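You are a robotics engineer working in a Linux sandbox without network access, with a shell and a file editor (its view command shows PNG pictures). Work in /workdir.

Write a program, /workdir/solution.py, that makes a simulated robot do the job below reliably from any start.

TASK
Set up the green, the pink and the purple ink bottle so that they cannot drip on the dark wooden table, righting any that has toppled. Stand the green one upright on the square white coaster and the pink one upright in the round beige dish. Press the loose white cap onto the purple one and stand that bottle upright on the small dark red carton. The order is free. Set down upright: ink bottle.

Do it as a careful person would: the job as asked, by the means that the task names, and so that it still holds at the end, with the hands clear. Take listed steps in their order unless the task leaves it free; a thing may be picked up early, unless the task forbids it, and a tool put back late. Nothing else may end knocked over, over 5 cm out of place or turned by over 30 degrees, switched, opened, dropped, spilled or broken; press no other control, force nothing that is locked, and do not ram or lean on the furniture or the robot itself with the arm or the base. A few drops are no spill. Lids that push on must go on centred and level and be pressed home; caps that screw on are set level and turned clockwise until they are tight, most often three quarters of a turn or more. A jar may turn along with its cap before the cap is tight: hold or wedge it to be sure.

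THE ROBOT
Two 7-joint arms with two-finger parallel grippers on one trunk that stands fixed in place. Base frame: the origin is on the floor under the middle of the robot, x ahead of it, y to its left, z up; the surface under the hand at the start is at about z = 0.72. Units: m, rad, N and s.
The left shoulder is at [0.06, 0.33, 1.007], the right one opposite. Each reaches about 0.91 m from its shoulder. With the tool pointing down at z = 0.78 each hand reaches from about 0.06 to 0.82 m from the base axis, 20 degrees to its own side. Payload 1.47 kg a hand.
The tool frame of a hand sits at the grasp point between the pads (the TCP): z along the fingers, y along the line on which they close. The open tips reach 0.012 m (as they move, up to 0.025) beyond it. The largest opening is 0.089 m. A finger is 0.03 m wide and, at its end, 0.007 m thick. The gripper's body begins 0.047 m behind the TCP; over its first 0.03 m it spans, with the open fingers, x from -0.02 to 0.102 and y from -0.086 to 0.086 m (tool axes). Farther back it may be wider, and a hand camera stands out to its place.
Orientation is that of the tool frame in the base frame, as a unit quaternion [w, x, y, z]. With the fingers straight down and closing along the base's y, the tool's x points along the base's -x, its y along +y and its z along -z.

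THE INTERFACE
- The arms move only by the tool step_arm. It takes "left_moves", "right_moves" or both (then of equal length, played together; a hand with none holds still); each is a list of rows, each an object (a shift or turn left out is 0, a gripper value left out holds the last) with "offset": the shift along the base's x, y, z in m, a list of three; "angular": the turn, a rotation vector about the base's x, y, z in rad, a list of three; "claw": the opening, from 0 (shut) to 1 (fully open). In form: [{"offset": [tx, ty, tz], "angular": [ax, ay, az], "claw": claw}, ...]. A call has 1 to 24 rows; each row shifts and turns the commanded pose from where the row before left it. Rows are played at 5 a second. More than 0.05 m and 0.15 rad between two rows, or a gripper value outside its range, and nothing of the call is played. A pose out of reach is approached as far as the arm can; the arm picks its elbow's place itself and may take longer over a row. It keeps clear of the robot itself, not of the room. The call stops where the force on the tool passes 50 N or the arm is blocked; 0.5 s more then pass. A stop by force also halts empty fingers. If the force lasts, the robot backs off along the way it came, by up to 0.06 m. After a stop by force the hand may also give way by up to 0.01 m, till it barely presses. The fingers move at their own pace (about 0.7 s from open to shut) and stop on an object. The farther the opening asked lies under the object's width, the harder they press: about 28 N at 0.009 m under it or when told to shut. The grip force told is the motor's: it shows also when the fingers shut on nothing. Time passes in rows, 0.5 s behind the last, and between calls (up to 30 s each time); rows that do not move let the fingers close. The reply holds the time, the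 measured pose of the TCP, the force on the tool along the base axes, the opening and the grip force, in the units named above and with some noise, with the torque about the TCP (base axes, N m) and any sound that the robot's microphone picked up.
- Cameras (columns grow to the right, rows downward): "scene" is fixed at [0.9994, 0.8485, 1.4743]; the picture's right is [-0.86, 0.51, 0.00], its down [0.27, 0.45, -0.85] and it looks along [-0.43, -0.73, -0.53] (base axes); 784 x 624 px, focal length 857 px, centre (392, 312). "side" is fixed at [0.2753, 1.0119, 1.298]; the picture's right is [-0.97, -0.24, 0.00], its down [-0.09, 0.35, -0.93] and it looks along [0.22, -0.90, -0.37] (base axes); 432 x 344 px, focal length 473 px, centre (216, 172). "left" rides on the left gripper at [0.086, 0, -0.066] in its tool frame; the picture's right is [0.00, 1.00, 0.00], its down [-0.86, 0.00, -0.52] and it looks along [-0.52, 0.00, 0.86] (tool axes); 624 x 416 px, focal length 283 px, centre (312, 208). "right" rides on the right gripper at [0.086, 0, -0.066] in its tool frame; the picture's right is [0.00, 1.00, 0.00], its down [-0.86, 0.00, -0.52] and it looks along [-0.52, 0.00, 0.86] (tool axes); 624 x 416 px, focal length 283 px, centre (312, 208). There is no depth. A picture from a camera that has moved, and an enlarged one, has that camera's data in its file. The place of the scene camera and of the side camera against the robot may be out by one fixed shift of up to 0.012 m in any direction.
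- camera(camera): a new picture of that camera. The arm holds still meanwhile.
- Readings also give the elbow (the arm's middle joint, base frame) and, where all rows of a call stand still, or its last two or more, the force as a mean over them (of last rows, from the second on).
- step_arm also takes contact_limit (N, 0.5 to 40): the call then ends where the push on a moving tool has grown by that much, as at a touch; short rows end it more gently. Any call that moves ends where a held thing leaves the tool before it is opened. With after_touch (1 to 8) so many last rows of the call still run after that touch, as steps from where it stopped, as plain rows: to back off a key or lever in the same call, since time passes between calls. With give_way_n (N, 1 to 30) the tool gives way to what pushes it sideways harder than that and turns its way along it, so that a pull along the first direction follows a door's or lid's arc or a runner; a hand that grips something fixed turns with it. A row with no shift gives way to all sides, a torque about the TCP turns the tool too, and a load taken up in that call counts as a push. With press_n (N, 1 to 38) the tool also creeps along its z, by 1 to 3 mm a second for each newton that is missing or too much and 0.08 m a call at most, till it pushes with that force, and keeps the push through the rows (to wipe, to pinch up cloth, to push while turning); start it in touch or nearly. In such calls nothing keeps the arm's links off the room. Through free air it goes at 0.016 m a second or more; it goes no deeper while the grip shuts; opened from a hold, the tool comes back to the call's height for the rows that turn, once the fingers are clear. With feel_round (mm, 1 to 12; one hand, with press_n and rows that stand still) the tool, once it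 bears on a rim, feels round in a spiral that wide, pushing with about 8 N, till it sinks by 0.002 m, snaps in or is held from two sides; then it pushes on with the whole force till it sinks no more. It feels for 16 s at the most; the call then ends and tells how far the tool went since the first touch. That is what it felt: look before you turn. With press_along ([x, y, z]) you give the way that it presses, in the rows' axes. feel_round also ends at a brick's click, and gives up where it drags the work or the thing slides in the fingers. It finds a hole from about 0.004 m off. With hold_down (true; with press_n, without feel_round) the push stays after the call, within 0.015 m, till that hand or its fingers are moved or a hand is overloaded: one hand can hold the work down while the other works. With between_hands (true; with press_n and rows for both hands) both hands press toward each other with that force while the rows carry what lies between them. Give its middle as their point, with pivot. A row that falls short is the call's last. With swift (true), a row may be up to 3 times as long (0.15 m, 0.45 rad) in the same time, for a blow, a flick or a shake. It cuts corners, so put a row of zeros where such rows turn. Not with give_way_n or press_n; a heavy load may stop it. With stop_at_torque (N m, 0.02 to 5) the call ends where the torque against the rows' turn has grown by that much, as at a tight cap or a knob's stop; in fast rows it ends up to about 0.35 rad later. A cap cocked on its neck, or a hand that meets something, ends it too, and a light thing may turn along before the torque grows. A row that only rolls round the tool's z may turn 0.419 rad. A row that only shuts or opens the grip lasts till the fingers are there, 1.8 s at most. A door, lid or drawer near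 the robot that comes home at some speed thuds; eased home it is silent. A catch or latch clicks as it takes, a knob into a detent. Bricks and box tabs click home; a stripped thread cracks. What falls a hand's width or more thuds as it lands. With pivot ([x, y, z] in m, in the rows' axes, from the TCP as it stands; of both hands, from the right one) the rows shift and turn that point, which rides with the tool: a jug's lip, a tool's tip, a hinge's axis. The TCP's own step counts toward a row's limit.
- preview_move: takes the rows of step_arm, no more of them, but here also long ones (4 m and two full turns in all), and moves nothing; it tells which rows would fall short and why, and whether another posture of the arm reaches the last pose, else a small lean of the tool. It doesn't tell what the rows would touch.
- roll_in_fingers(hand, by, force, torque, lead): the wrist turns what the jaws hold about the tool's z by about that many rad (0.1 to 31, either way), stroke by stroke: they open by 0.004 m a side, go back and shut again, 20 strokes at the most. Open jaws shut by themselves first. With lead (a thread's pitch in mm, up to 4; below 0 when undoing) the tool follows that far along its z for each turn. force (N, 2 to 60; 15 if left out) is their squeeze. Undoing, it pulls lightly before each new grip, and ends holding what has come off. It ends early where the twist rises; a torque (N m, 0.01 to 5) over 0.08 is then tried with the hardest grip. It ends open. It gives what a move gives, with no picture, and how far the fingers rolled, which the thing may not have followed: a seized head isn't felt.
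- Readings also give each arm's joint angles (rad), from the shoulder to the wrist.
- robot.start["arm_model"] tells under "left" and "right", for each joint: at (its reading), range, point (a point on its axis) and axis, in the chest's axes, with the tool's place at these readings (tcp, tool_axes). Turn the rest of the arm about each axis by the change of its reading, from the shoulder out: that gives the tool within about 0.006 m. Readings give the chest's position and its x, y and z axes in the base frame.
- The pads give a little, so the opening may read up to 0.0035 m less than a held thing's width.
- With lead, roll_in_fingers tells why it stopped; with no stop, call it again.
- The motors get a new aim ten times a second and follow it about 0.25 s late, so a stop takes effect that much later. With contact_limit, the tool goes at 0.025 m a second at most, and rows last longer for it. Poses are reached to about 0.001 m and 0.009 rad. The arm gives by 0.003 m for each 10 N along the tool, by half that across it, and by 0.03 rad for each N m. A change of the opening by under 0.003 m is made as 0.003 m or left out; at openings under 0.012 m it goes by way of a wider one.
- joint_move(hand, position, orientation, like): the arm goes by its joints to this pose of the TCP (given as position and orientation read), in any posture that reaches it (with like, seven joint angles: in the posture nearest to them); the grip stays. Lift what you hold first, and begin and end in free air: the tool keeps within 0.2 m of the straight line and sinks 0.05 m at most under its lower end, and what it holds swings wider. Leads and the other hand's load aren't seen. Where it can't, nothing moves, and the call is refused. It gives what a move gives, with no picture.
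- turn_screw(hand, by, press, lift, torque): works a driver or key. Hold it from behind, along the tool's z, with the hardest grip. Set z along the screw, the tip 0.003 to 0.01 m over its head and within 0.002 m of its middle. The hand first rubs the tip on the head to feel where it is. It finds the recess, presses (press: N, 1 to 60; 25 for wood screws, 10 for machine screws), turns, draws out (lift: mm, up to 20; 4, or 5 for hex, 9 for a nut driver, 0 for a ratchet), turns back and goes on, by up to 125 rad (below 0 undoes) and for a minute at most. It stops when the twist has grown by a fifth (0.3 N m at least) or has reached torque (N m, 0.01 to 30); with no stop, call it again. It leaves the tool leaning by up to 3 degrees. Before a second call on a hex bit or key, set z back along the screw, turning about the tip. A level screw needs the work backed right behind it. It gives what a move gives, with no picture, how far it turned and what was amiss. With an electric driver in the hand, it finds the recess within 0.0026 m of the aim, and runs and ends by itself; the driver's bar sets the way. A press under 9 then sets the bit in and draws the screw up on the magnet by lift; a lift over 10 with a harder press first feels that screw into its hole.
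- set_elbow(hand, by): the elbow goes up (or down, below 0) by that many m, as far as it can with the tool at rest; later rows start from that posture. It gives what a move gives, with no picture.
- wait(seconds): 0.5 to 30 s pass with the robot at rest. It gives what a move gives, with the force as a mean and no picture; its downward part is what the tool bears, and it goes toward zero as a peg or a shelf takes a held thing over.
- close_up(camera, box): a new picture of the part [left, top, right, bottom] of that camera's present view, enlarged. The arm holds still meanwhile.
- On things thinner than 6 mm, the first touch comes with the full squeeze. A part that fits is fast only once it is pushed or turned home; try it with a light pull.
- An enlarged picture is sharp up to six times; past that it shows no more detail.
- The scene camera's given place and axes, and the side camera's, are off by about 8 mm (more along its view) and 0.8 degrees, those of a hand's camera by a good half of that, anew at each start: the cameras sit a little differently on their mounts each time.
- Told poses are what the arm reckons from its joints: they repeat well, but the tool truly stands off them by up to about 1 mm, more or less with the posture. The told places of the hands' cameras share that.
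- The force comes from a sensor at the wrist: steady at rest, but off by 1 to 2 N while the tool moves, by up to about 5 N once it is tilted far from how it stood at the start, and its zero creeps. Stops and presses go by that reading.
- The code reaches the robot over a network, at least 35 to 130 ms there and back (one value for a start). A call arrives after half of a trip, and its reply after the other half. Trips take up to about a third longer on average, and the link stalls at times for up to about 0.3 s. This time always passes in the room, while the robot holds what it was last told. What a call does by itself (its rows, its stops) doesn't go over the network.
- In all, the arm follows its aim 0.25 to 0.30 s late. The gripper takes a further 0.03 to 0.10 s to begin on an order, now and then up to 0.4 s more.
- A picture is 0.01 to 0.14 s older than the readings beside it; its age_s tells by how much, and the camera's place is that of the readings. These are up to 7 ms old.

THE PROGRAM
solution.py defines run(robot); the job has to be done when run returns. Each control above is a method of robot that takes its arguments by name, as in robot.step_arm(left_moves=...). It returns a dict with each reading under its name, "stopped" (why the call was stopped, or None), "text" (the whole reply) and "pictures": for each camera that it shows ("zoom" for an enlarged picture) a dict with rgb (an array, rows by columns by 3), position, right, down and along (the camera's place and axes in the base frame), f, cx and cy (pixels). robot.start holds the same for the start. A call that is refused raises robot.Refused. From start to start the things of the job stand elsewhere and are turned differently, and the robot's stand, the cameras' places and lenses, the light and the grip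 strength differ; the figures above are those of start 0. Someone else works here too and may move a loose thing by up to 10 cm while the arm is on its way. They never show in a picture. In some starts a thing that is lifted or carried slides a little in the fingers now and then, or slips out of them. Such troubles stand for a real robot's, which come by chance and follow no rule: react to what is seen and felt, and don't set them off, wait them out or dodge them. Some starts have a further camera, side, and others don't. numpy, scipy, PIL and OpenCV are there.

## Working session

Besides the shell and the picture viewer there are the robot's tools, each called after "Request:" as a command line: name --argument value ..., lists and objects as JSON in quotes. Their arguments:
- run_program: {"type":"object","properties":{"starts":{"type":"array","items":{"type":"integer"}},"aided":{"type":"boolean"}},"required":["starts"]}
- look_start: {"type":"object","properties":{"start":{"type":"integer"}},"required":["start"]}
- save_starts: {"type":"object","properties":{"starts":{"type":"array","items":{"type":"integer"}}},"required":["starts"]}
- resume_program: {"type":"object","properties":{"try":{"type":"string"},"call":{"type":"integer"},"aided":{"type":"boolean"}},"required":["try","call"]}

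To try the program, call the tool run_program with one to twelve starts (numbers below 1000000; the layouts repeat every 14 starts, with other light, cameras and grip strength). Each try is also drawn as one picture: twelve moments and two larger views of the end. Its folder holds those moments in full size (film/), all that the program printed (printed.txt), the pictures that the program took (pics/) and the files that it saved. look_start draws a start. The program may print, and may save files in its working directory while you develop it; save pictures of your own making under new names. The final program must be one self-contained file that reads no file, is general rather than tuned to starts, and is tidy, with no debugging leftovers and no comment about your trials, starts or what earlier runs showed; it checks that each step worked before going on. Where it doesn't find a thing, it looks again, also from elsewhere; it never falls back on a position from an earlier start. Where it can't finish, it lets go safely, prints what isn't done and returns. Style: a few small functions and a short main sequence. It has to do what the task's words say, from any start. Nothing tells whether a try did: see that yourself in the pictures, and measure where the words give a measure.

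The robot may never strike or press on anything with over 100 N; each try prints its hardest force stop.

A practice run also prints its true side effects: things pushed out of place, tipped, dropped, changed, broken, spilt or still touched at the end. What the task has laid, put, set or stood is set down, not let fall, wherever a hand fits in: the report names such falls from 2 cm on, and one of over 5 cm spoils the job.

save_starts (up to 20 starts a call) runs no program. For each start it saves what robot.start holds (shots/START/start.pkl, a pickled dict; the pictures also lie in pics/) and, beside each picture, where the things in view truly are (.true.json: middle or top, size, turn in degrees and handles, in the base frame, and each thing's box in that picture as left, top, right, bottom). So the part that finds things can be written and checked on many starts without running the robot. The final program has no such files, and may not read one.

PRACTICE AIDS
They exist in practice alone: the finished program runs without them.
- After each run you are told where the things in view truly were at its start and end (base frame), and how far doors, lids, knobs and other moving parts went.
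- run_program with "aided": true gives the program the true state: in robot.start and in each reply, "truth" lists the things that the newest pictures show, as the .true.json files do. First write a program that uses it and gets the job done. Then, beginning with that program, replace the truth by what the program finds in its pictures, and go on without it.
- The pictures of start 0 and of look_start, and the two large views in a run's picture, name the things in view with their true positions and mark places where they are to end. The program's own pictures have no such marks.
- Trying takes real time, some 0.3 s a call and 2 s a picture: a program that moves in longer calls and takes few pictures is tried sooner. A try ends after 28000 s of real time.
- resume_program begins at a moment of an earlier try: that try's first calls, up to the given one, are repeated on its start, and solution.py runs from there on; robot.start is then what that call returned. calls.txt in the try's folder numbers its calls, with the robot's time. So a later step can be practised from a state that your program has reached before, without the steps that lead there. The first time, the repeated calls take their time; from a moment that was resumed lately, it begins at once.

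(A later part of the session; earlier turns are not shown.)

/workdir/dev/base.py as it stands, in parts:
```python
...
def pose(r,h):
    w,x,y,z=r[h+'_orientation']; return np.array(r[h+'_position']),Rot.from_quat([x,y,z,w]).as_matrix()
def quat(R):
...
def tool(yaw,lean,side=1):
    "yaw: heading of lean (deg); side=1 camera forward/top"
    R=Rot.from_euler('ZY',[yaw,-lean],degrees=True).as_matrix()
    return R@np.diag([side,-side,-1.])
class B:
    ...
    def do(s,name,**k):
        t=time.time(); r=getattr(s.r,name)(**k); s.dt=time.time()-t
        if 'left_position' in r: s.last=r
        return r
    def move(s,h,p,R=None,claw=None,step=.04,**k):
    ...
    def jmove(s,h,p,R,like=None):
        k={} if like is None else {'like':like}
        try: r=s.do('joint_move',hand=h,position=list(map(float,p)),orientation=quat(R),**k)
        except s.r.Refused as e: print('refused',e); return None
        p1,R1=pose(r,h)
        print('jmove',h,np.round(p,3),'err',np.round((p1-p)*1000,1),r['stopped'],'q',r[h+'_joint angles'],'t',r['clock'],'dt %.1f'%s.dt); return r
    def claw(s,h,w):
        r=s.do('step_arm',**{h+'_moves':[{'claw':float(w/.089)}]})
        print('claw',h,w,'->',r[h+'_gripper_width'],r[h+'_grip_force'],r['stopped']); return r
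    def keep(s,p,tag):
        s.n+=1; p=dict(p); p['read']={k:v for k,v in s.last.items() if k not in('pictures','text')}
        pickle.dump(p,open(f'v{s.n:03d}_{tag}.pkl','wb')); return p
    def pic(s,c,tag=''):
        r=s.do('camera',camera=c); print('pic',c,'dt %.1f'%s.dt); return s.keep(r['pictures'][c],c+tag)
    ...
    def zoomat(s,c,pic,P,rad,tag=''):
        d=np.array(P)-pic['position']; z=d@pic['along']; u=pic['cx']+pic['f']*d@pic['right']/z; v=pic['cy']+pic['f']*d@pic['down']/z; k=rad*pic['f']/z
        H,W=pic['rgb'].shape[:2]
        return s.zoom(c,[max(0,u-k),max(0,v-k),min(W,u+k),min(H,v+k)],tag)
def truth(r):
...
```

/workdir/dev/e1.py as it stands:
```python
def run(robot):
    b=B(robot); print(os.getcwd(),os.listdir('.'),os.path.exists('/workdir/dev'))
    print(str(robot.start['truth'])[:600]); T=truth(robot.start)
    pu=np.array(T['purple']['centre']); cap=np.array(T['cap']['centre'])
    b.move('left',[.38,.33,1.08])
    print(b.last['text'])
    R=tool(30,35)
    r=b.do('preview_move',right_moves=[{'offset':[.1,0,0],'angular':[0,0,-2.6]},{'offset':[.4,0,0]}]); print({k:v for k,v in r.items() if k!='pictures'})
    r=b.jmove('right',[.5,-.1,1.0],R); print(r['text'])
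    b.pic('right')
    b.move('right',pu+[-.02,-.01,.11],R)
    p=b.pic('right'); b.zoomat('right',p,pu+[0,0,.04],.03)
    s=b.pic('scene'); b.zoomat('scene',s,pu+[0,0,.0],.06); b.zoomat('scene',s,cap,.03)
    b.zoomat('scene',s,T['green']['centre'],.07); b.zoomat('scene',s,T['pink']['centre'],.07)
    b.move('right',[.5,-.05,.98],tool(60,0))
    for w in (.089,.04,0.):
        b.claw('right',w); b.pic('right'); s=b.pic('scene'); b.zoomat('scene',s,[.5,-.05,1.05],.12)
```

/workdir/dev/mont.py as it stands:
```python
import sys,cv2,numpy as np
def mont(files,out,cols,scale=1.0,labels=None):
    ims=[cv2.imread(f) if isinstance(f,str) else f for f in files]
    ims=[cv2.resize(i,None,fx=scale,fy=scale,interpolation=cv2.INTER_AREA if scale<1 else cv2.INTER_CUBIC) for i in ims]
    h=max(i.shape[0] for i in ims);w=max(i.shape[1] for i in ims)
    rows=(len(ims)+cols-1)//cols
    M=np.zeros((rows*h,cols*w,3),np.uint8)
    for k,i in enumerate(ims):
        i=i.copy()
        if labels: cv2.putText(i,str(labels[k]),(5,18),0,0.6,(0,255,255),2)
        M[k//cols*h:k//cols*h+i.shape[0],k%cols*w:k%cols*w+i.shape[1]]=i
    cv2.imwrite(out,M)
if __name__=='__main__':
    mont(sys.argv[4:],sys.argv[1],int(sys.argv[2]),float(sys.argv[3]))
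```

```bash
cd /workdir; head -14 runs/004_start0/printed.txt | cut -c1-330; echo; for s in 6 8; do grep -h '^touch\|^off\|snap\|^back\|centre' runs/004_start$s/printed.txt | cut -c1-130; echo; done
```

```text
move left [0.38 0.33 1.08] err [ 0.2 -0.7 -0.1] 0.0 None q [0.874, -0.698, -0.593, 2.194, -0.368, 1.555, -2.74] F [0.0, 0.1, -0.1] w 0.0888 t 2.4 dt 3.5 []
jmove right [ 0.5  -0.05  1.  ] err [-0.3 -0.1 -0.3] None q [0.86, 0.162, -0.318, 1.758, 0.052, 1.232, 0.531] t 6.5 dt 6.2
move right [0.53  0.03  0.831] err [ 0.7  0.1 -0.5] 0.1 None q [0.789, 0.564, -0.162, 1.677, 0.108, 0.911, 0.585] F [-0.1, -0.2, -0.8] w 0.0353 t 8.2 dt 3.5 []
move right [0.53  0.03  0.747] err [0.2 1.  1.1] 0.2 None q [0.771, 0.707, -0.134, 1.703, 0.131, 0.738, 0.572] F [0.0, 0.6, 0.2] w 0.0353 t 9.4 dt 2.1 []
  fine [ 0.2  0.7 -0.2]
  fine [ 0.2  0.6 -0.3]
  fine [ 0.2  0.6 -0.3]
claw right 0.0 -> 0.0148 28.4 None
off -0.00039999999999995595
move right [0.53 0.03 0.87] err [-0.4 -0.8 -0.1] 0.0 stopped in row 4 (right hand): the held thing left the tool; the commanded pose is now the measured one q [0.78, 0.503, -0.154, 1.651, 0.087, 0.995, 0.599] F [0.0, 0.2, 0.0] w 0.0 t 15.1 dt 2.7 []
move right [ 0.622 -0.04   0.87 ] err [-0.9  0.8 -0.4] 0.1 None q [0.604, 0.649, -0.169, 1.419, 0.115, 1.084, 0.414] F [-0.2, -0.4, -0.4] w 0.0 t 17.2 dt 3.0 []
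pic scene dt 1.1
{'name': 'ink refill', 'centre': [0.622, -0.04, 0.765], 'size': [0.027, 0.027, 0.09], 'yaw': 27.0, 'tilt': 0, 'foot_top_z': [0.72, 0.81]}
move right [ 0.627 -0.04   0.843] err [ 1.3 -1.4  1. ] 0.0 None q [0.59, 0.698, -0.164, 1.414, 0.122, 1.038, 0.403] F [-0.1, 0.3, 0.0] w 0.0 t 18.8 dt 2.1 []

off -9.999999999998899e-05
{'name': 'ink refill', 'centre': [0.476, -0.019, 0.765], 'size': [0.027, 0.027, 0.09], 'yaw': 158.0, 'tilt': 0, 'foot_top_z': [0.7
touch 0.0045 [0.4811, -0.0194, 0.8364] [0.0, 0.1, 0.5] [-0.01, 0.01, 0.0] 0.0149 None stopped in row 7 (right hand): tilt 0.0
back [0.4805, -0.0194, 0.8359] [0.0, -0.2, 0.0] [0.02, 0.0, 0.0] 0.0149 None  tilt 0.1
{'name': 'ink refill', 'centre': [0.476, -0.019, 0.765], 'size': [0.027, 0.027, 0.09], 'yaw': 158.0, 'tilt': 0, 'foot_top_z': [0.7
touch 0.0035 [0.4796, -0.0184, 0.8337] [-0.1, -0.3, 0.2] [0.03, -0.01, 0.01] 0.0149 None stopped in row 8 (right hand): tilt 0.4
back [0.4791, -0.019, 0.8336] [0.2, 0.0, 0.4] [0.02, 0.01, 0.01] 0.0149 None  tilt 0.3
{'name': 'ink refill', 'centre': [0.476, -0.019, 0.765], 'size': [0.027, 0.027, 0.09], 'yaw': 158.0, 'tilt': 0, 'foot_top_z': [0.7
touch 0.0025 [0.4785, -0.019, 0.8351] [0.0, -0.2, 0.3] [0.04, 0.02, 0.01] 0.0149 None stopped in row 7 (right hand): tilt 0.5
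 press [ -3.1  -4.2 -14. ] [0.478, -0.0187, 0.8338] [-2.0, 1.1, 19.2] [0.07, -0.01, 0.0] 0.0149 snap  tilt 0.3
back [0.4777, -0.0194, 0.8345] [0.1, -0.4, -0.8] [0.06, 0.01, 0.0] 0.0149 None  tilt 0.4
[{'name': 'ink refill cap', 'centre': [0.474, -0.02, 0.821], 'size': [0.015, 0.015, 0.022], 'yaw': -180.0, 'tilt': 0, 'foot_top_z'

off -9.999999999998899e-05
{'name': 'ink refill', 'centre': [0.434, -0.163, 0.765], 'size': [0.027, 0.027, 0.09], 'yaw': 154.0, 'tilt': 0, 'foot_top_z': [0.7
touch 0.0045 [0.4389, -0.1632, 0.8375] [0.1, 0.1, 0.1] [-0.03, 0.02, 0.0] 0.0148 None stopped in row 6 (right hand): tilt 0.3
back [0.4388, -0.1635, 0.8371] [-0.2, 0.1, 0.0] [-0.02, -0.02, 0.0] 0.0148 None  tilt 0.5
{'name': 'ink refill', 'centre': [0.434, -0.163, 0.765], 'size': [0.027, 0.027, 0.09], 'yaw': 154.0, 'tilt': 0, 'foot_top_z': [0.7
touch 0.0035 [0.438, -0.1628, 0.8335] [-0.2, 0.0, 0.5] [-0.01, -0.01, 0.01] 0.0148 None stopped in row 8 (right hand): tilt 0.2
back [0.4378, -0.1632, 0.8333] [-0.1, 0.0, 0.8] [0.0, -0.02, 0.0] 0.0148 None  tilt 0.1
{'name': 'ink refill', 'centre': [0.434, -0.163, 0.765], 'size': [0.027, 0.027, 0.09], 'yaw': 154.0, 'tilt': 0, 'foot_top_z': [0.7
touch 0.0025 [0.4367, -0.1631, 0.8352] [0.1, 0.0, 0.1] [0.0, 0.01, 0.01] 0.0148 None stopped in row 8 (right hand): tilt 0.4
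back [0.4366, -0.1629, 0.835] [-0.1, 0.0, 0.5] [0.0, 0.0, 0.0] 0.0148 None  tilt 0.3
{'name': 'ink refill', 'centre': [0.436, -0.163, 0.765], 'size': [0.027, 0.027, 0.09], 'yaw': 154.0, 'tilt': 0, 'foot_top_z': [0.7
touch 0.0015 [0.4374, -0.1634, 0.8351] [0.0, 0.1, 0.6] [0.02, 0.0, 0.0] 0.0148 None stopped in row 7 (right hand): tilt 0.3
back [0.4376, -0.1629, 0.8351] [-0.1, 0.0, 2.7] [0.01, 0.0, 0.0] 0.0148 None  tilt 0.4
{'name': 'ink refill', 'centre': [0.435, -0.163, 0.765], 'size': [0.027, 0.027, 0.09], 'yaw': 154.0, 'tilt': 0, 'foot_top_z': [0.7
touch 0 [0.4355, -0.1633, 0.8352] [-0.2, -0.2, 0.8] [0.03, -0.02, 0.0] 0.0148 None stopped in row 8 (right hand): tilt 0.4
 press [ -3.2  -1.9 -12. ] [0.4369, -0.1631, 0.8335] [-1.4, -1.1, 18.7] [-0.01, -0.09, -0.01] 0.0148 snap  tilt 0.4
back [0.4353, -0.1635, 0.8346] [-0.1, -0.2, -0.4] [0.03, -0.01, 0.0] 0.0148 None  tilt 0.2
[{'name': 'ink refill cap', 'centre': [0.431, -0.163, 0.821], 'size': [0.015, 0.015, 0.022], 'yaw': -180.0, 'tilt': 0, 'foot_top_z
```

```bash
cd /workdir; cat > dev/grid.py <<'E'
import sys,pickle,glob; sys.path.insert(0,'/workdir/dev')
from base import *
from mont import mont
def proj(p,P):
    d=np.asarray(P)-p['position']; z=d@p['along']
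    return np.stack([p['cx']+p['f']*(d@p['right'])/z,p['cy']+p['f']*(d@p['down'])/z],-1)
def ortho(p,O,A,Bv,ra,rb,res,step=.01):
    a=np.arange(*ra,res); b=np.arange(*rb,res)
    P=O+a[None,:,None]*A+b[:,None,None]*Bv; uv=proj(p,P).astype(np.float32)
    im=cv2.remap(p['rgb'][:,:,::-1].copy(),uv[...,0],uv[...,1],cv2.INTER_LINEAR)
    im=(255*(im/255.)**.6).astype(np.uint8)
    for v in np.arange(np.ceil(ra[0]/step)*step,ra[1],step):
        u=int((v-ra[0])/res); cv2.line(im,(u,0),(u,im.shape[0]),(0,200,255),1); cv2.putText(im,'%d'%round(v*1000),(u+1,10),0,.33,(0,0,255))
    for v in np.arange(np.ceil(rb[0]/step)*step,rb[1],step):
        u=int((v-rb[0])/res); cv2.line(im,(0,u),(im.shape[1],u),(0,200,255),1); cv2.putText(im,'%d'%round(v*1000),(1,u-1),0,.33,(0,0,255))
    return im
if __name__=='__main__':
    ims=[]
    for f in ['v011','v014','v017']:
        p=pickle.load(open(glob.glob(f'/workdir/runs/002_start0/{f}*')[0],'rb')); O,R=pose(p['read'],'right')
        ims.append(ortho(p,O,-R[:,1],R[:,2],(-.1,.1),(-.19,.04),.0004))
    mont(ims,'/workdir/dev/m0.png',3)
E
python3 dev/grid.py
```

```text
(no output)
```

View /workdir/dev/m0.png

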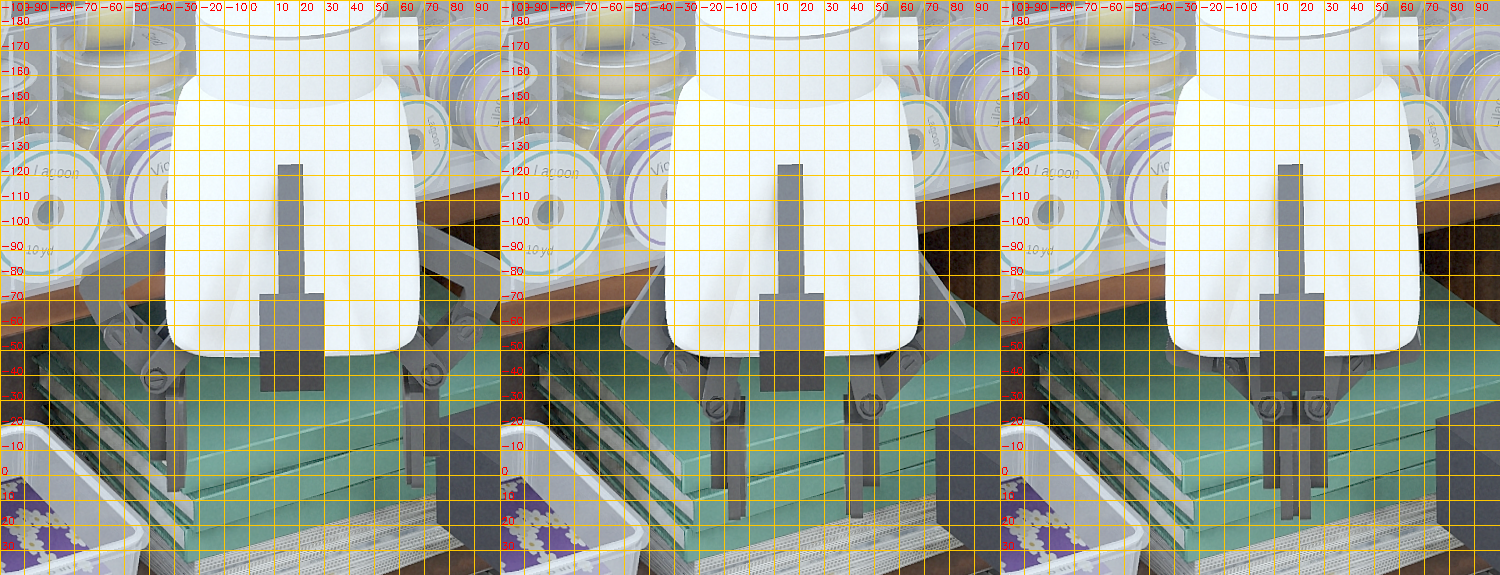

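```bash
cd /workdir; cat > dev/e4.py <<'E'
import builtins,json
LOG=open('log.txt','w')
def print(*a): builtins.print(*a,file=LOG,flush=True)
def show(r,h,tag=''):
    print(tag,r[h+'_position'],r[h+'_ft_force'],r[h+'_moment'],r[h+'_gripper_width'],r[h+'_grip_force'],r.get('heard'),(r['stopped'] or '')[:30],'tilt %.1f'%np.degrees(np.arccos(-pose(r,h)[1][2,2])))
def fine(b,h,p,R):
    b.move(h,p,R)
    for i in range(3):
        e=np.array(p)-pose(b.last,h)[0]
        if np.linalg.norm(e[:2])<.0005: break
        r=b.do('step_arm',**{h+'_moves':[{'offset':(.6*e).tolist()},{}]})
VIEWS=[((.47,.06,.99),-5,20),((.78,.02,.96),25,42),((.74,.2,.98),15,30),((.58,.3,.99),65,50),((.42,.28,1.02),35,45)]
def run(robot):
    b=B(robot); seen={}
    def note():
        for t in b.last['truth']: seen[(t['name'],tuple(t['centre']))]=t
    note()
    for h,s in (('left',1),('right',-1)):
        b.keep(robot.start['pictures'][h],h)
    for h,s in (('left',1),('right',-1)):
        p,R=pose(b.last,h)
        if p[2]<1.04: b.move(h,[p[0],p[1],1.05])
        P,yaw,lean=VIEWS[-1]
        b.jmove(h,[P[0],s*P[1],1.05],tool(-s*yaw,lean),like=[.3,-.5,0,1.9,0,.6,0])
    for h,s in (('left',1),('right',-1)):
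        for P,yaw,lean in VIEWS:
            b.move(h,[P[0],s*P[1],P[2]],tool(-s*yaw,lean)); b.pic(h); note()
    b.pic('scene'); note()
    json.dump(list(seen.values()),open('truth.json','w'))
    T=truth({'truth':list(seen.values())}); h='right'
    pu=np.array(T['purple']['centre']); cap=np.array(T['cap']['centre'])
    R=tool(0,0) if pu[1]>-.14 else tool(20,15)
    if abs(pu[1]-cap[1])<.02: R=tool(90,0)
    z=R[:,2]; up=.003+.015*abs(R[2,0])
    g=np.array([cap[0],cap[1],.72+up])-.025*z+ R[:,0]*0
    if R[2,2]>-.99: g=np.array([cap[0],cap[1],.7275])-.0245*z
    b.move(h,[g[0],g[1],.92],R,claw=.035/.089)
    b.move(h,g+[0,0,.05],R); p=b.pic(h,'_caphover'); b.zoomat(h,p,cap,.025,'_caphover')
    fine(b,h,g,R)
    b.claw(h,0.0)
    off=cap-[0,0,.011]-pose(b.last,h)[0]; off-=R[:,1]*(off@R[:,1])
    r=b.move(h,[g[0],g[1],.87],R)
    if r[h+'_gripper_width']<.01: builtins.print('lost cap'); return
    top=pu+[0,0,.045]; dx=[.002,.003,.001][int(robot.start['left_position'][0]*1e4)%3]
    g=top-off+[dx,0,0]
    b.move(h,[g[0],g[1],.87],R)
    p=b.pic(h,'_capheld'); b.zoomat(h,p,top+[0,0,.02],.035,'_capheld')
    fine(b,h,g+[0,0,.008],R)
    r=b.do('step_arm',right_moves=[{'offset':[0,0,-.0012]}]*14,contact_limit=1.5); show(r,h,f'touch {dx}')
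    b.claw(h,.03); b.move(h,g+[0,0,.06],R); p=b.pic(h,'_capset'); b.zoomat(h,p,top,.025,'_capset')
    c=[t for t in b.last['truth'] if 'cap' in t['name'] and np.linalg.norm(np.array(t['centre'])-top)<.03]
    pu2=truth(b.last).get('purple'); builtins.print('dx',dx,'set',[(t['centre'],t['tilt']) for t in c],pu2 and (pu2['centre'],pu2['tilt']))
    if not c: return
    b.claw(h,0); R=tool(0,0) if pu[1]>-.14 else tool(20,0); g=np.array(c[0]['centre'])+[0,0,.011+.025]
    fine(b,h,g+[0,0,.008],R)
    r=b.do('step_arm',right_moves=[{'offset':[0,0,-.0012]}]*14,contact_limit=1.5); show(r,h,f'touch tip')
    p0,R0=pose(r,h); tot=np.zeros(3); totw=np.zeros(3); snap=False; F=[]
    for i in range(24):
        p,R1=pose(r,h); e=(p0-p)*.7; e[2]=-.002; w=Rot.from_matrix(R0@R1.T).as_rotvec()*.5; tot+=e; totw+=w
        r=b.do('step_arm',right_moves=[{'offset':e.tolist(),'angular':w.tolist()},{}]); show(r,h,f' press {np.round(tot*1000,1)}'); F.append(r[h+'_ft_force'][2])
        if r.get('heard'): snap=r['heard'];break
        if r[h+'_ft_force'][2]>40: break
    r=b.do('step_arm',right_moves=[{'offset':(-tot/3).tolist(),'angular':(-totw/3).tolist()}]*3); show(r,h,'back')
    builtins.print(snap,F[-3:])
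    b.move(h,p0+[0,0,.01],R);b.move(h,p0+[0,0,.08],R,claw=1); b.pic(h,'_end')
E
cat dev/base.py dev/e4.py > solution.py
```

```text
(no output)
```

Request:
run_program --starts '[28,29,30,31,32,38]' --aided true

```text
start 28: the program ran to its end; ended at 64 s after 56 calls; force stops 0; side effects: none; picture: runs/005_start28/film.png
truly, at the start (base frame, m): ink refill middle [0.62, 0.097, 0.79], turned -180.0 degrees; coaster blank middle [0.495, -0.184, 0.722], turned -127.0 degrees; ink refill middle [0.691, 0.017, 0.734], turned -106.0 degrees; sorting dish middle [0.471, 0.127, 0.738], turned -170.0 degrees; ink refill middle [0.622, -0.04, 0.765], turned 27.0 degrees; gems carton middle [0.798, 0.045, 0.75], turned 148.0 degrees; ink refill cap middle [0.62, 0.097, 0.841], turned -180.0 degrees; ink refill cap middle [0.625, -0.2, 0.825], turned 180.0 degrees; packing tape middle [0.495, 0.285, 0.744], turned 180.0 degrees; ink refill middle [0.625, -0.2, 0.769], turned 180.0 degrees; storage box middle [0.66, -0.2, 0.795], turned 180.0 degrees; ink refill cap middle [0.53, 0.03, 0.731], turned 180.0 degrees; rubber stamp middle [0.64, 0.09, 0.735], turned 180.0 degrees; paper pad middle [0.764, 0.219, 0.75], turned 179.0 degrees; paper pad middle [0.76, 0.223, 0.738], turned 178.0 degrees; lid middle [0.785, -0.19, 0.814], turned 180.0 degrees
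truly, at the end (base frame, m): ink refill middle [0.62, 0.097, 0.79], turned -180.0 degrees; coaster blank middle [0.495, -0.184, 0.722], turned -127.0 degrees; ink refill middle [0.691, 0.017, 0.734], turned -106.0 degrees; sorting dish middle [0.471, 0.127, 0.738], turned -170.0 degrees; ink refill middle [0.623, -0.04, 0.765], turned 28.0 degrees; gems carton middle [0.798, 0.045, 0.75], turned 148.0 degrees; ink refill cap middle [0.623, -0.04, 0.821], turned -180.0 degrees; ink refill cap middle [0.62, 0.097, 0.841], turned -180.0 degrees; ink refill cap middle [0.625, -0.2, 0.825], turned 180.0 degrees; storage box middle [0.66, -0.2, 0.795], turned 180.0 degrees; ink refill middle [0.625, -0.2, 0.769], turned 180.0 degrees; rubber stamp middle [0.64, 0.09, 0.735], turned 180.0 degrees; ink refill cap middle [0.745, 0.001, 0.734], turned -106.0 degrees; lid middle [0.785, -0.19, 0.814], turned 180.0 degrees; button jar middle [0.785, -0.19, 0.769], turned 180.0 degrees; packing tape middle [0.495, 0.285, 0.744], turned 180.0 degrees
dx 0.001 set [([0.623, -0.04, 0.822], 0)] ([0.623, -0.04, 0.765], 0)
snap [11.3, 13.3, 13.4]

start 29: the program ran to its end; ended at 45 s after 34 calls; force stops 0; side effects: bead dish was pushed out of place; bead dish is still touched; picture: runs/005_start29/film.png
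truly, at the start (base frame, m): ink refill middle [0.62, 0.097, 0.79], turned -180.0 degrees; coaster blank middle [0.521, -0.046, 0.722], turned 173.0 degrees; ink refill middle [0.676, 0.068, 0.78], turned -154.0 degrees; sorting dish middle [0.46, 0.137, 0.738], turned -121.0 degrees; ink refill middle [0.521, -0.208, 0.765], turned -134.0 degrees; gems carton middle [0.752, 0.049, 0.75], turned 148.0 degrees; ink refill cap middle [0.62, 0.097, 0.841], turned -180.0 degrees; packing tape middle [0.495, 0.285, 0.744], turned 180.0 degrees; ink refill cap middle [0.53, 0.03, 0.731], turned 180.0 degrees; ink refill cap middle [0.625, -0.2, 0.825], turned 180.0 degrees; rubber stamp middle [0.64, 0.09, 0.735], turned 180.0 degrees; ink refill cap middle [0.721, 0.043, 0.802], turned -154.0 degrees; ink refill middle [0.625, -0.2, 0.769], turned 180.0 degrees; storage box middle [0.66, -0.2, 0.795], turned 180.0 degrees; paper pad middle [0.764, 0.219, 0.75], turned 179.0 degrees; paper pad middle [0.76, 0.223, 0.738], turned 178.0 degrees
truly, at the end (base frame, m): ink refill middle [0.62, 0.097, 0.79], turned -180.0 degrees; coaster blank middle [0.521, -0.046, 0.722], turned 173.0 degrees; ink refill middle [0.676, 0.068, 0.78], turned -154.0 degrees; sorting dish middle [0.495, 0.055, 0.809], turned -146.0 degrees; ink refill middle [0.521, -0.208, 0.765], turned -134.0 degrees; gems carton middle [0.752, 0.049, 0.75], turned 148.0 degrees; ink refill cap middle [0.532, 0.027, 0.731], turned -173.0 degrees; ink refill cap middle [0.62, 0.097, 0.841], turned -180.0 degrees; rubber stamp middle [0.64, 0.09, 0.735], turned 180.0 degrees; ink refill cap middle [0.721, 0.043, 0.802], turned -154.0 degrees; ink refill cap middle [0.625, -0.2, 0.825], turned 180.0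 degrees; ink refill middle [0.625, -0.2, 0.769], turned 180.0 degrees; storage box middle [0.66, -0.2, 0.795], turned 180.0 degrees; packing tape middle [0.495, 0.285, 0.744], turned 180.0 degrees; paper pad middle [0.764, 0.219, 0.75], turned 179.0 degrees; paper pad middle [0.76, 0.223, 0.738], turned 178.0 degrees
lost cap

start 30: the program ran to its end; ended at 68 s after 59 calls; force stops 0; side effects: none; picture: runs/005_start30/film.png
truly, at the start (base frame, m): ink refill middle [0.62, 0.097, 0.79], turned -180.0 degrees; coaster blank middle [0.537, -0.076, 0.722], turned -3.0 degrees; ink refill middle [0.701, 0.034, 0.734], turned -127.0 degrees; sorting dish middle [0.521, 0.124, 0.738], turned -98.0 degrees; ink refill middle [0.531, -0.187, 0.765], turned -152.0 degrees; gems carton middle [0.778, 0.076, 0.75], turned 6.0 degrees; ink refill cap middle [0.62, 0.097, 0.841], turned -180.0 degrees; packing tape middle [0.495, 0.285, 0.744], turned 180.0 degrees; ink refill cap middle [0.625, -0.2, 0.825], turned 180.0 degrees; ink refill cap middle [0.53, 0.03, 0.731], turned 180.0 degrees; rubber stamp middle [0.64, 0.09, 0.735], turned 180.0 degrees; ink refill middle [0.625, -0.2, 0.769], turned 180.0 degrees; storage box middle [0.66, -0.2, 0.795], turned 180.0 degrees; paper pad middle [0.764, 0.219, 0.75], turned 179.0 degrees; paper pad middle [0.76, 0.223, 0.738], turned 178.0 degrees; lid middle [0.785, -0.19, 0.814], turned 180.0 degrees
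truly, at the end (base frame, m): ink refill middle [0.62, 0.097, 0.79], turned -180.0 degrees; coaster blank middle [0.537, -0.076, 0.722], turned -3.0 degrees; ink refill middle [0.701, 0.034, 0.734], turned -127.0 degrees; sorting dish middle [0.521, 0.124, 0.738], turned -98.0 degrees; ink refill middle [0.531, -0.187, 0.765], turned -153.0 degrees; gems carton middle [0.778, 0.076, 0.75], turned 6.0 degrees; ink refill cap middle [0.531, -0.187, 0.821], turned 164.0 degrees; ink refill cap middle [0.625, -0.2, 0.825], turned 180.0 degrees; ink refill middle [0.625, -0.2, 0.769], turned 180.0 degrees; storage box middle [0.66, -0.2, 0.795], turned 180.0 degrees; lid middle [0.785, -0.19, 0.814], turned 180.0 degrees; packing tape middle [0.495, 0.285, 0.744], turned 180.0 degrees; button jar middle [0.785, -0.19, 0.769], turned 180.0 degrees; ink refill cap middle [0.62, 0.097, 0.841], turned -180.0 degrees; ink refill cap middle [0.746, 0.0, 0.734], turned -127.0 degrees; rubber stamp middle [0.64, 0.09, 0.735], turned 180.0 degrees
dx 0.002 set [([0.531, -0.187, 0.822], 0)] ([0.531, -0.187, 0.765], 0)
snap [14.6, 16.3, 18.8]

start 31: the program ran to its end; ended at 71 s after 60 calls; force stops 0; side effects: none; picture: runs/005_start31/film.png
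truly, at the start (base frame, m): ink refill middle [0.67, 0.047, 0.79], turned -180.0 degrees; coaster blank middle [0.558, -0.106, 0.722], turned 62.0 degrees; ink refill middle [0.749, -0.026, 0.734], turned -105.0 degrees; sorting dish middle [0.514, 0.071, 0.738], turned 101.0 degrees; ink refill middle [0.483, -0.302, 0.765], turned 93.0 degrees; gems carton middle [0.746, -0.088, 0.75], turned 65.0 degrees; ink refill cap middle [0.67, 0.047, 0.841], turned -180.0 degrees; packing tape middle [0.545, 0.235, 0.744], turned 180.0 degrees; ink refill cap middle [0.58, -0.02, 0.731], turned 180.0 degrees; rubber stamp middle [0.69, 0.04, 0.735], turned 180.0 degrees; ink refill cap middle [0.675, -0.25, 0.825], turned 180.0 degrees; ink refill middle [0.675, -0.25, 0.769], turned 180.0 degrees; storage box middle [0.71, -0.25, 0.795], turned 180.0 degrees; paper pad middle [0.814, 0.169, 0.75], turned 179.0 degrees; paper pad middle [0.81, 0.173, 0.738], turned 178.0 degrees
truly, at the end (base frame, m): ink refill middle [0.67, 0.047, 0.79], turned -180.0 degrees; coaster blank middle [0.558, -0.106, 0.722], turned 62.0 degrees; ink refill middle [0.749, -0.026, 0.734], turned -105.0 degrees; sorting dish middle [0.514, 0.071, 0.738], turned 101.0 degrees; ink refill middle [0.483, -0.302, 0.765], turned 93.0 degrees; gems carton middle [0.746, -0.088, 0.75], turned 65.0 degrees; ink refill cap middle [0.483, -0.302, 0.821], turned -180.0 degrees; ink refill cap middle [0.675, -0.25, 0.825], turned 180.0 degrees; ink refill middle [0.675, -0.25, 0.769], turned 180.0 degrees; storage box middle [0.71, -0.25, 0.795], turned 180.0 degrees; packing tape middle [0.545, 0.235, 0.744], turned 180.0 degrees; lid middle [0.835, -0.24, 0.814], turned 180.0 degrees; ink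 refill cap middle [0.67, 0.047, 0.841], turned -180.0 degrees; button jar middle [0.835, -0.24, 0.769], turned 180.0 degrees; file folder middle [0.701, 0.541, 0.903], turned -133.0 degrees; ring binder middle [0.699, 0.541, 0.869], turned -133.0 degrees
dx 0.002 set [([0.483, -0.302, 0.822], 0)] ([0.483, -0.302, 0.765], 0)
snap [18.9, 21.5, 24.2]

start 32: the program ran to its end; ended at 71 s after 59 calls; force stops 0; side effects: ink refill/cap tipped; picture: runs/005_start32/film.png
truly, at the start (base frame, m): ink refill middle [0.62, 0.147, 0.79], turned -180.0 degrees; coaster blank middle [0.658, -0.016, 0.722], turned 9.0 degrees; ink refill middle [0.7, 0.076, 0.734], turned -100.0 degrees; sorting dish middle [0.479, 0.186, 0.738], turned 59.0 degrees; ink refill middle [0.437, -0.127, 0.765], turned -175.0 degrees; gems carton middle [0.791, 0.127, 0.75], turned 36.0 degrees; ink refill cap middle [0.625, -0.15, 0.825], turned 180.0 degrees; ink refill cap middle [0.62, 0.147, 0.841], turned -180.0 degrees; ink refill middle [0.625, -0.15, 0.769], turned 180.0 degrees; storage box middle [0.66, -0.15, 0.795], turned 180.0 degrees; packing tape middle [0.495, 0.335, 0.744], turned 180.0 degrees; ink refill cap middle [0.53, 0.08, 0.731], turned 180.0 degrees; rubber stamp middle [0.64, 0.14, 0.735], turned 180.0 degrees; lid middle [0.785, -0.14, 0.814], turned 180.0 degrees
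truly, at the end (base frame, m): ink refill middle [0.62, 0.147, 0.79], turned -180.0 degrees; coaster blank middle [0.658, -0.016, 0.722], turned 9.0 degrees; ink refill middle [0.7, 0.076, 0.734], turned -100.0 degrees; sorting dish middle [0.479, 0.186, 0.738], turned 59.0 degrees; ink refill middle [0.437, -0.127, 0.765], turned -175.0 degrees; gems carton middle [0.791, 0.127, 0.75], turned 36.0 degrees; ink refill cap middle [0.499, -0.121, 0.727], turned 8.0 degrees; ink refill cap middle [0.625, -0.15, 0.825], turned 180.0 degrees; ink refill middle [0.625, -0.15, 0.769], turned 180.0 degrees; storage box middle [0.66, -0.15, 0.795], turned 180.0 degrees; packing tape middle [0.495, 0.335, 0.744], turned 180.0 degrees; ink refill cap middle [0.62, 0.147, 0.841], turned -180.0 degrees; lid middle [0.785, -0.14, 0.814], turned 180.0 degrees; rubber stamp middle [0.64, 0.14, 0.735], turned 180.0 degrees; button jar middle [0.785, -0.14, 0.769], turned 180.0 degrees; ink refill cap middle [0.756, 0.066, 0.734], turned -100.0 degrees
truly, parts that move: clamp lamp power switch slides from 0 (shut) to 14 (open) mm: 0 at the start, 0 to 0 on the way, 0 at the end
solution.py:66: RuntimeWarning: invalid value encountered in arccos
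  print(tag,r[h+'_position'],r[h+'_ft_force'],r[h+'_moment'],r[h+'_gripper_width'],r[h+'_grip_force'],r.get('heard'),(r['stopped'] or '')[:30],'tilt %.1f'%np.degrees(np.arccos(-pose(r,h)[1][2,2])))
dx 0.002 set [([0.44, -0.127, 0.822], 0)] ([0.437, -0.127, 0.765], 0)
False [32.5, 36.4, 40.4]

start 38: the simulator could not run this start; take another
```

```bash
cd /workdir; tail -9 runs/005_start29/log.txt | cut -c1-260; echo; grep -A40 'touch tip' runs/005_start32/log.txt | cut -c1-150 | sed -n '1,3p;9,20p'; ls runs/005_start29/film
```

```text
pic right dt 0.5
pic scene dt 0.6
move right [0.524 0.028 0.92 ] err [-1.1 -0.7 -0.6] 0.3 None q [-1.412, -0.62, 1.92, 1.888, 0.684, 0.853, -0.119] F [0.1, 0.3, 0.3] w 0.0348 t 34.2 dt 3.0 []
move right [0.524 0.028 0.801] err [ 0.3 -0.4 -0.1] 0.3 None q [-1.574, -0.778, 2.171, 1.937, 0.918, 0.642, -0.257] F [-0.1, 0.2, 0.3] w 0.0348 t 35.5 dt 1.5 []
pic right dt 0.5
zoom [np.float64(268.12543564538555), np.float64(189.2144723797544), np.float64(352.6532434117611), np.float64(273.74228014613)] (416, 624, 3) 1401.3 321.9 94.1 dt 0.5
move right [0.524 0.028 0.751] err [2.5 2.7 7.1] 1.2 None q [-1.651, -0.846, 2.278, 1.918, 1.037, 0.564, -0.328] F [-1.1, 0.1, 12.1] w 0.0359 t 36.6 dt 1.3 []
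claw right 0.0 -> 0.0203 27.8 None
move right [0.524 0.028 0.87 ] err [ -4.5  -6.3 -21.2] 2.4 None q [-1.484, -0.717, 2.04, 1.937, 0.785, 0.75, -0.171] F [-0.2, 0.5, -0.7] w 0.0055 t 44.5 dt 2.5 []

touch tip [0.4403, -0.1267, 0.8578] [0.3, -0.2, 0.3] [0.03, 0.06, -0.01] 0.0 23.2 None stopped in row 9 (right hand): tilt nan
 press [ 0.  0. -2.] [0.4404, -0.1266, 0.8563] [0.1, -0.1, 1.6] [0.05, 0.03, -0.01] 0.0 22.4 None  tilt nan
 press [-0.1 -0.1 -4. ] [0.4414, -0.127, 0.8564] [-0.5, 0.1, 6.6] [0.04, 0.01, -0.01] 0.0 22.0 None  tilt 0.2
 press [ -5.3  -1.3 -16. ] [0.442, -0.1265, 0.8559] [0.9, -0.1, 28.1] [0.06, 0.04, 0.0] 0.0 22.2 None  tilt 0.5
 press [ -6.5  -1.4 -18. ] [0.4418, -0.1264, 0.8558] [0.6, -0.4, 32.5] [0.0, 0.02, 0.0] 0.0 21.5 None  tilt 0.3
 press [ -7.6  -1.6 -20. ] [0.4417, -0.1261, 0.8558] [1.2, -0.5, 36.4] [0.02, 0.04, 0.0] 0.0 21.7 None  tilt 0.3
 press [ -8.5  -2.  -22. ] [0.4415, -0.1262, 0.8557] [1.4, -0.1, 40.4] [0.01, 0.03, 0.0] 0.0 22.4 None  tilt 0.6
back [0.4398, -0.1269, 0.8572] [0.1, -0.1, 0.1] [0.03, 0.02, -0.01] 0.0 22.6 None  tilt 0.4
move right [ 0.44  -0.127  0.868] err [0.2 0.6 0.7] 0.7 None q [-1.141, -0.49, 1.569, 2.304, 0.627, 0.934, 0.017] F [0.0, 0.0, -0.2] w 0.0 t 69.8 dt 1
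move right [ 0.44  -0.127  0.938] err [-0.4 -1.1 -0.5] 0.4 None q [-0.991, -0.52, 1.335, 2.201, 0.552, 1.145, 0.059] F [0.5, -0.4, 0.0] w 0.089 t 70.8
pic right dt 0.7
00_0s.png
01_8s.png
02_8s.png
03_14s.png
04_21s.png
05_26s.png
06_26s.png
07_31s.png
08_37s.png
09_43s.png
10_43s.png
11_45s.png
```

View /workdir/runs/005_start29/film.png

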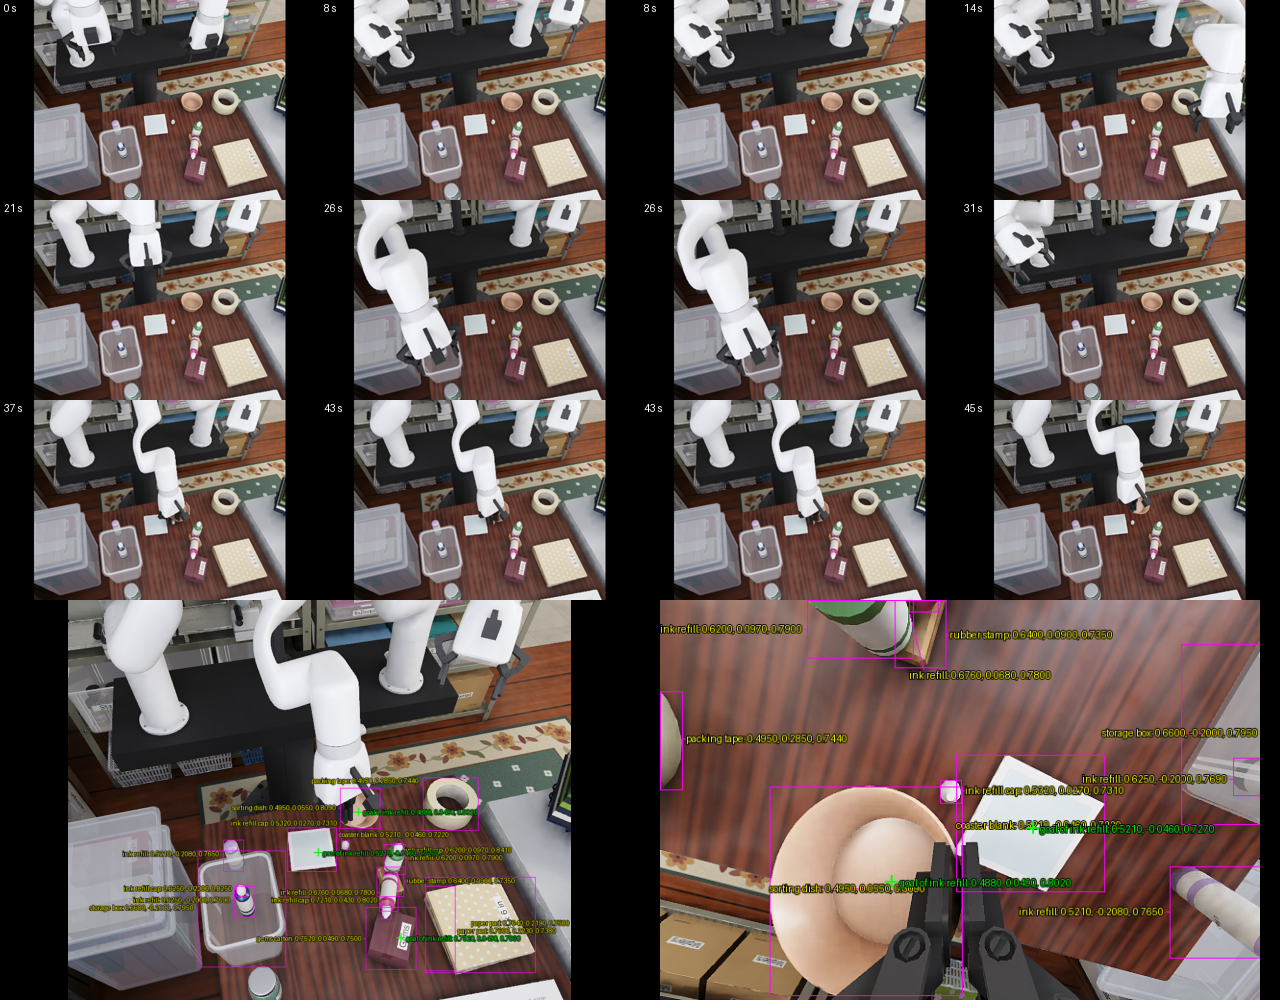

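```bash
cd /workdir; python3 -c "
import json
for t in json.load(open('runs/005_start29/truth.json')):
    if 'dish' in t['name']: print(t)
"; grep 'move' runs/005_start29/log.txt | head -14 | cut -c1-150; python3 - <<'E'
import sys,glob,pickle; sys.path.insert(0,'dev')
from mont import mont
F=sorted(glob.glob('runs/005_start29/v*.pkl'))[2:12]+sorted(glob.glob('runs/005_start29/v*caphover.pkl'))
mont([pickle.load(open(f,'rb'))['rgb'][:,:,::-1] for f in F],'dev/m0.png',3,.8,[f.split('/')[-1] for f in F])
E
```

```text
{'name': 'sorting dish', 'centre': [0.46, 0.137, 0.738], 'size': [0.096, 0.094, 0.036], 'yaw': -121.0, 'tilt': 0, 'foot_top_z': [0.72, 0.756]}
move left [0.44  0.145 1.05 ] err [-0.8  0.  -0.3] 0.1 None q [0.695, -0.201, -0.218, 2.011, -0.045, 1.326, -2.649] F [0.4, -0.2, -0.4] w 0.0887 t 1.0
jmove left [0.42 0.28 1.05] err [-0.1 -0.5  0. ] None q [0.831, -1.218, -0.794, 2.77, -0.684, 0.705, -0.07] t 4.7 dt 3.7
jmove right [ 0.42 -0.28  1.05] err [ 0.2 -0.3 -0.5] None q [0.827, -1.218, -0.796, 2.773, -0.691, 0.7, -0.07] t 8.1 dt 3.6
move left [0.47 0.06 0.99] err [-0.9 -0.2 -1.2] 0.4 None q [0.956, -0.119, -0.276, 2.189, -0.367, 0.852, 0.976] F [0.6, -0.6, 0.5] w 0.0887 t 10.1 dt 
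move left [0.78 0.02 0.96] err [1.4 0.5 0.6] 0.4 None q [0.429, 0.696, -0.031, 1.398, 0.133, 0.316, -0.133] F [1.4, -1.3, -0.3] w 0.0887 t 12.6 dt 2.4
move left [0.74 0.2  0.98] err [-1.3 -1.6  0.6] 0.6 None q [0.264, 0.41, -0.091, 1.672, 0.147, 0.534, -0.185] F [0.6, -0.6, 0.0] w 0.0887 t 14.2 dt 1.
move left [0.58 0.3  0.99] err [0.8 1.4 0.5] 0.4 None q [-0.363, 0.052, 0.122, 2.11, 1.028, 1.061, -1.948] F [0.0, -0.9, -0.7] w 0.0887 t 16.4 dt 2.3 
move left [0.42 0.28 1.02] err [-0.9 -0.4 -0.9] 0.4 None q [-0.353, -0.869, 0.251, 2.801, 1.033, 0.829, -1.333] F [0.4, -1.3, -0.4] w 0.0887 t 18.1 dt
move right [ 0.47 -0.06  0.99] err [ 0.  -0.9  0.6] 0.4 None q [0.96, -0.126, -0.286, 2.19, -0.365, 0.845, 0.977] F [0.2, 0.5, 0.3] w 0.0887 t 20.7 dt
move right [ 0.78 -0.02  0.96] err [0.6 0.9 0.2] 0.3 None q [0.424, 0.696, -0.021, 1.401, 0.08, 0.311, -0.089] F [-0.3, 0.1, 0.8] w 0.0887 t 23.8 dt 2
move right [ 0.74 -0.2   0.98] err [0.1 0.4 0. ] 0.5 None q [0.262, 0.415, -0.093, 1.665, 0.157, 0.539, -0.195] F [-0.2, 0.4, 0.1] w 0.0887 t 26.2 dt 
move right [ 0.58 -0.3   0.99] err [-0.3  0.5 -0.3] 0.3 None q [-0.36, 0.049, 0.12, 2.115, 1.026, 1.058, -1.946] F [-0.4, 0.1, 0.5] w 0.0887 t 28.4 dt
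move right [ 0.42 -0.28  1.02] err [ 0.3 -0.2  0.5] 0.5 None q [-0.354, -0.862, 0.246, 2.794, 1.033, 0.833, -1.342] F [-0.3, 0.2, 0.3] w 0.0887 t 30.8
move right [0.524 0.028 0.92 ] err [-1.1 -0.7 -0.6] 0.3 None q [-1.412, -0.62, 1.92, 1.888, 0.684, 0.853, -0.119] F [0.1, 0.3, 0.3] w 0.0348 t 34.2 dt
```

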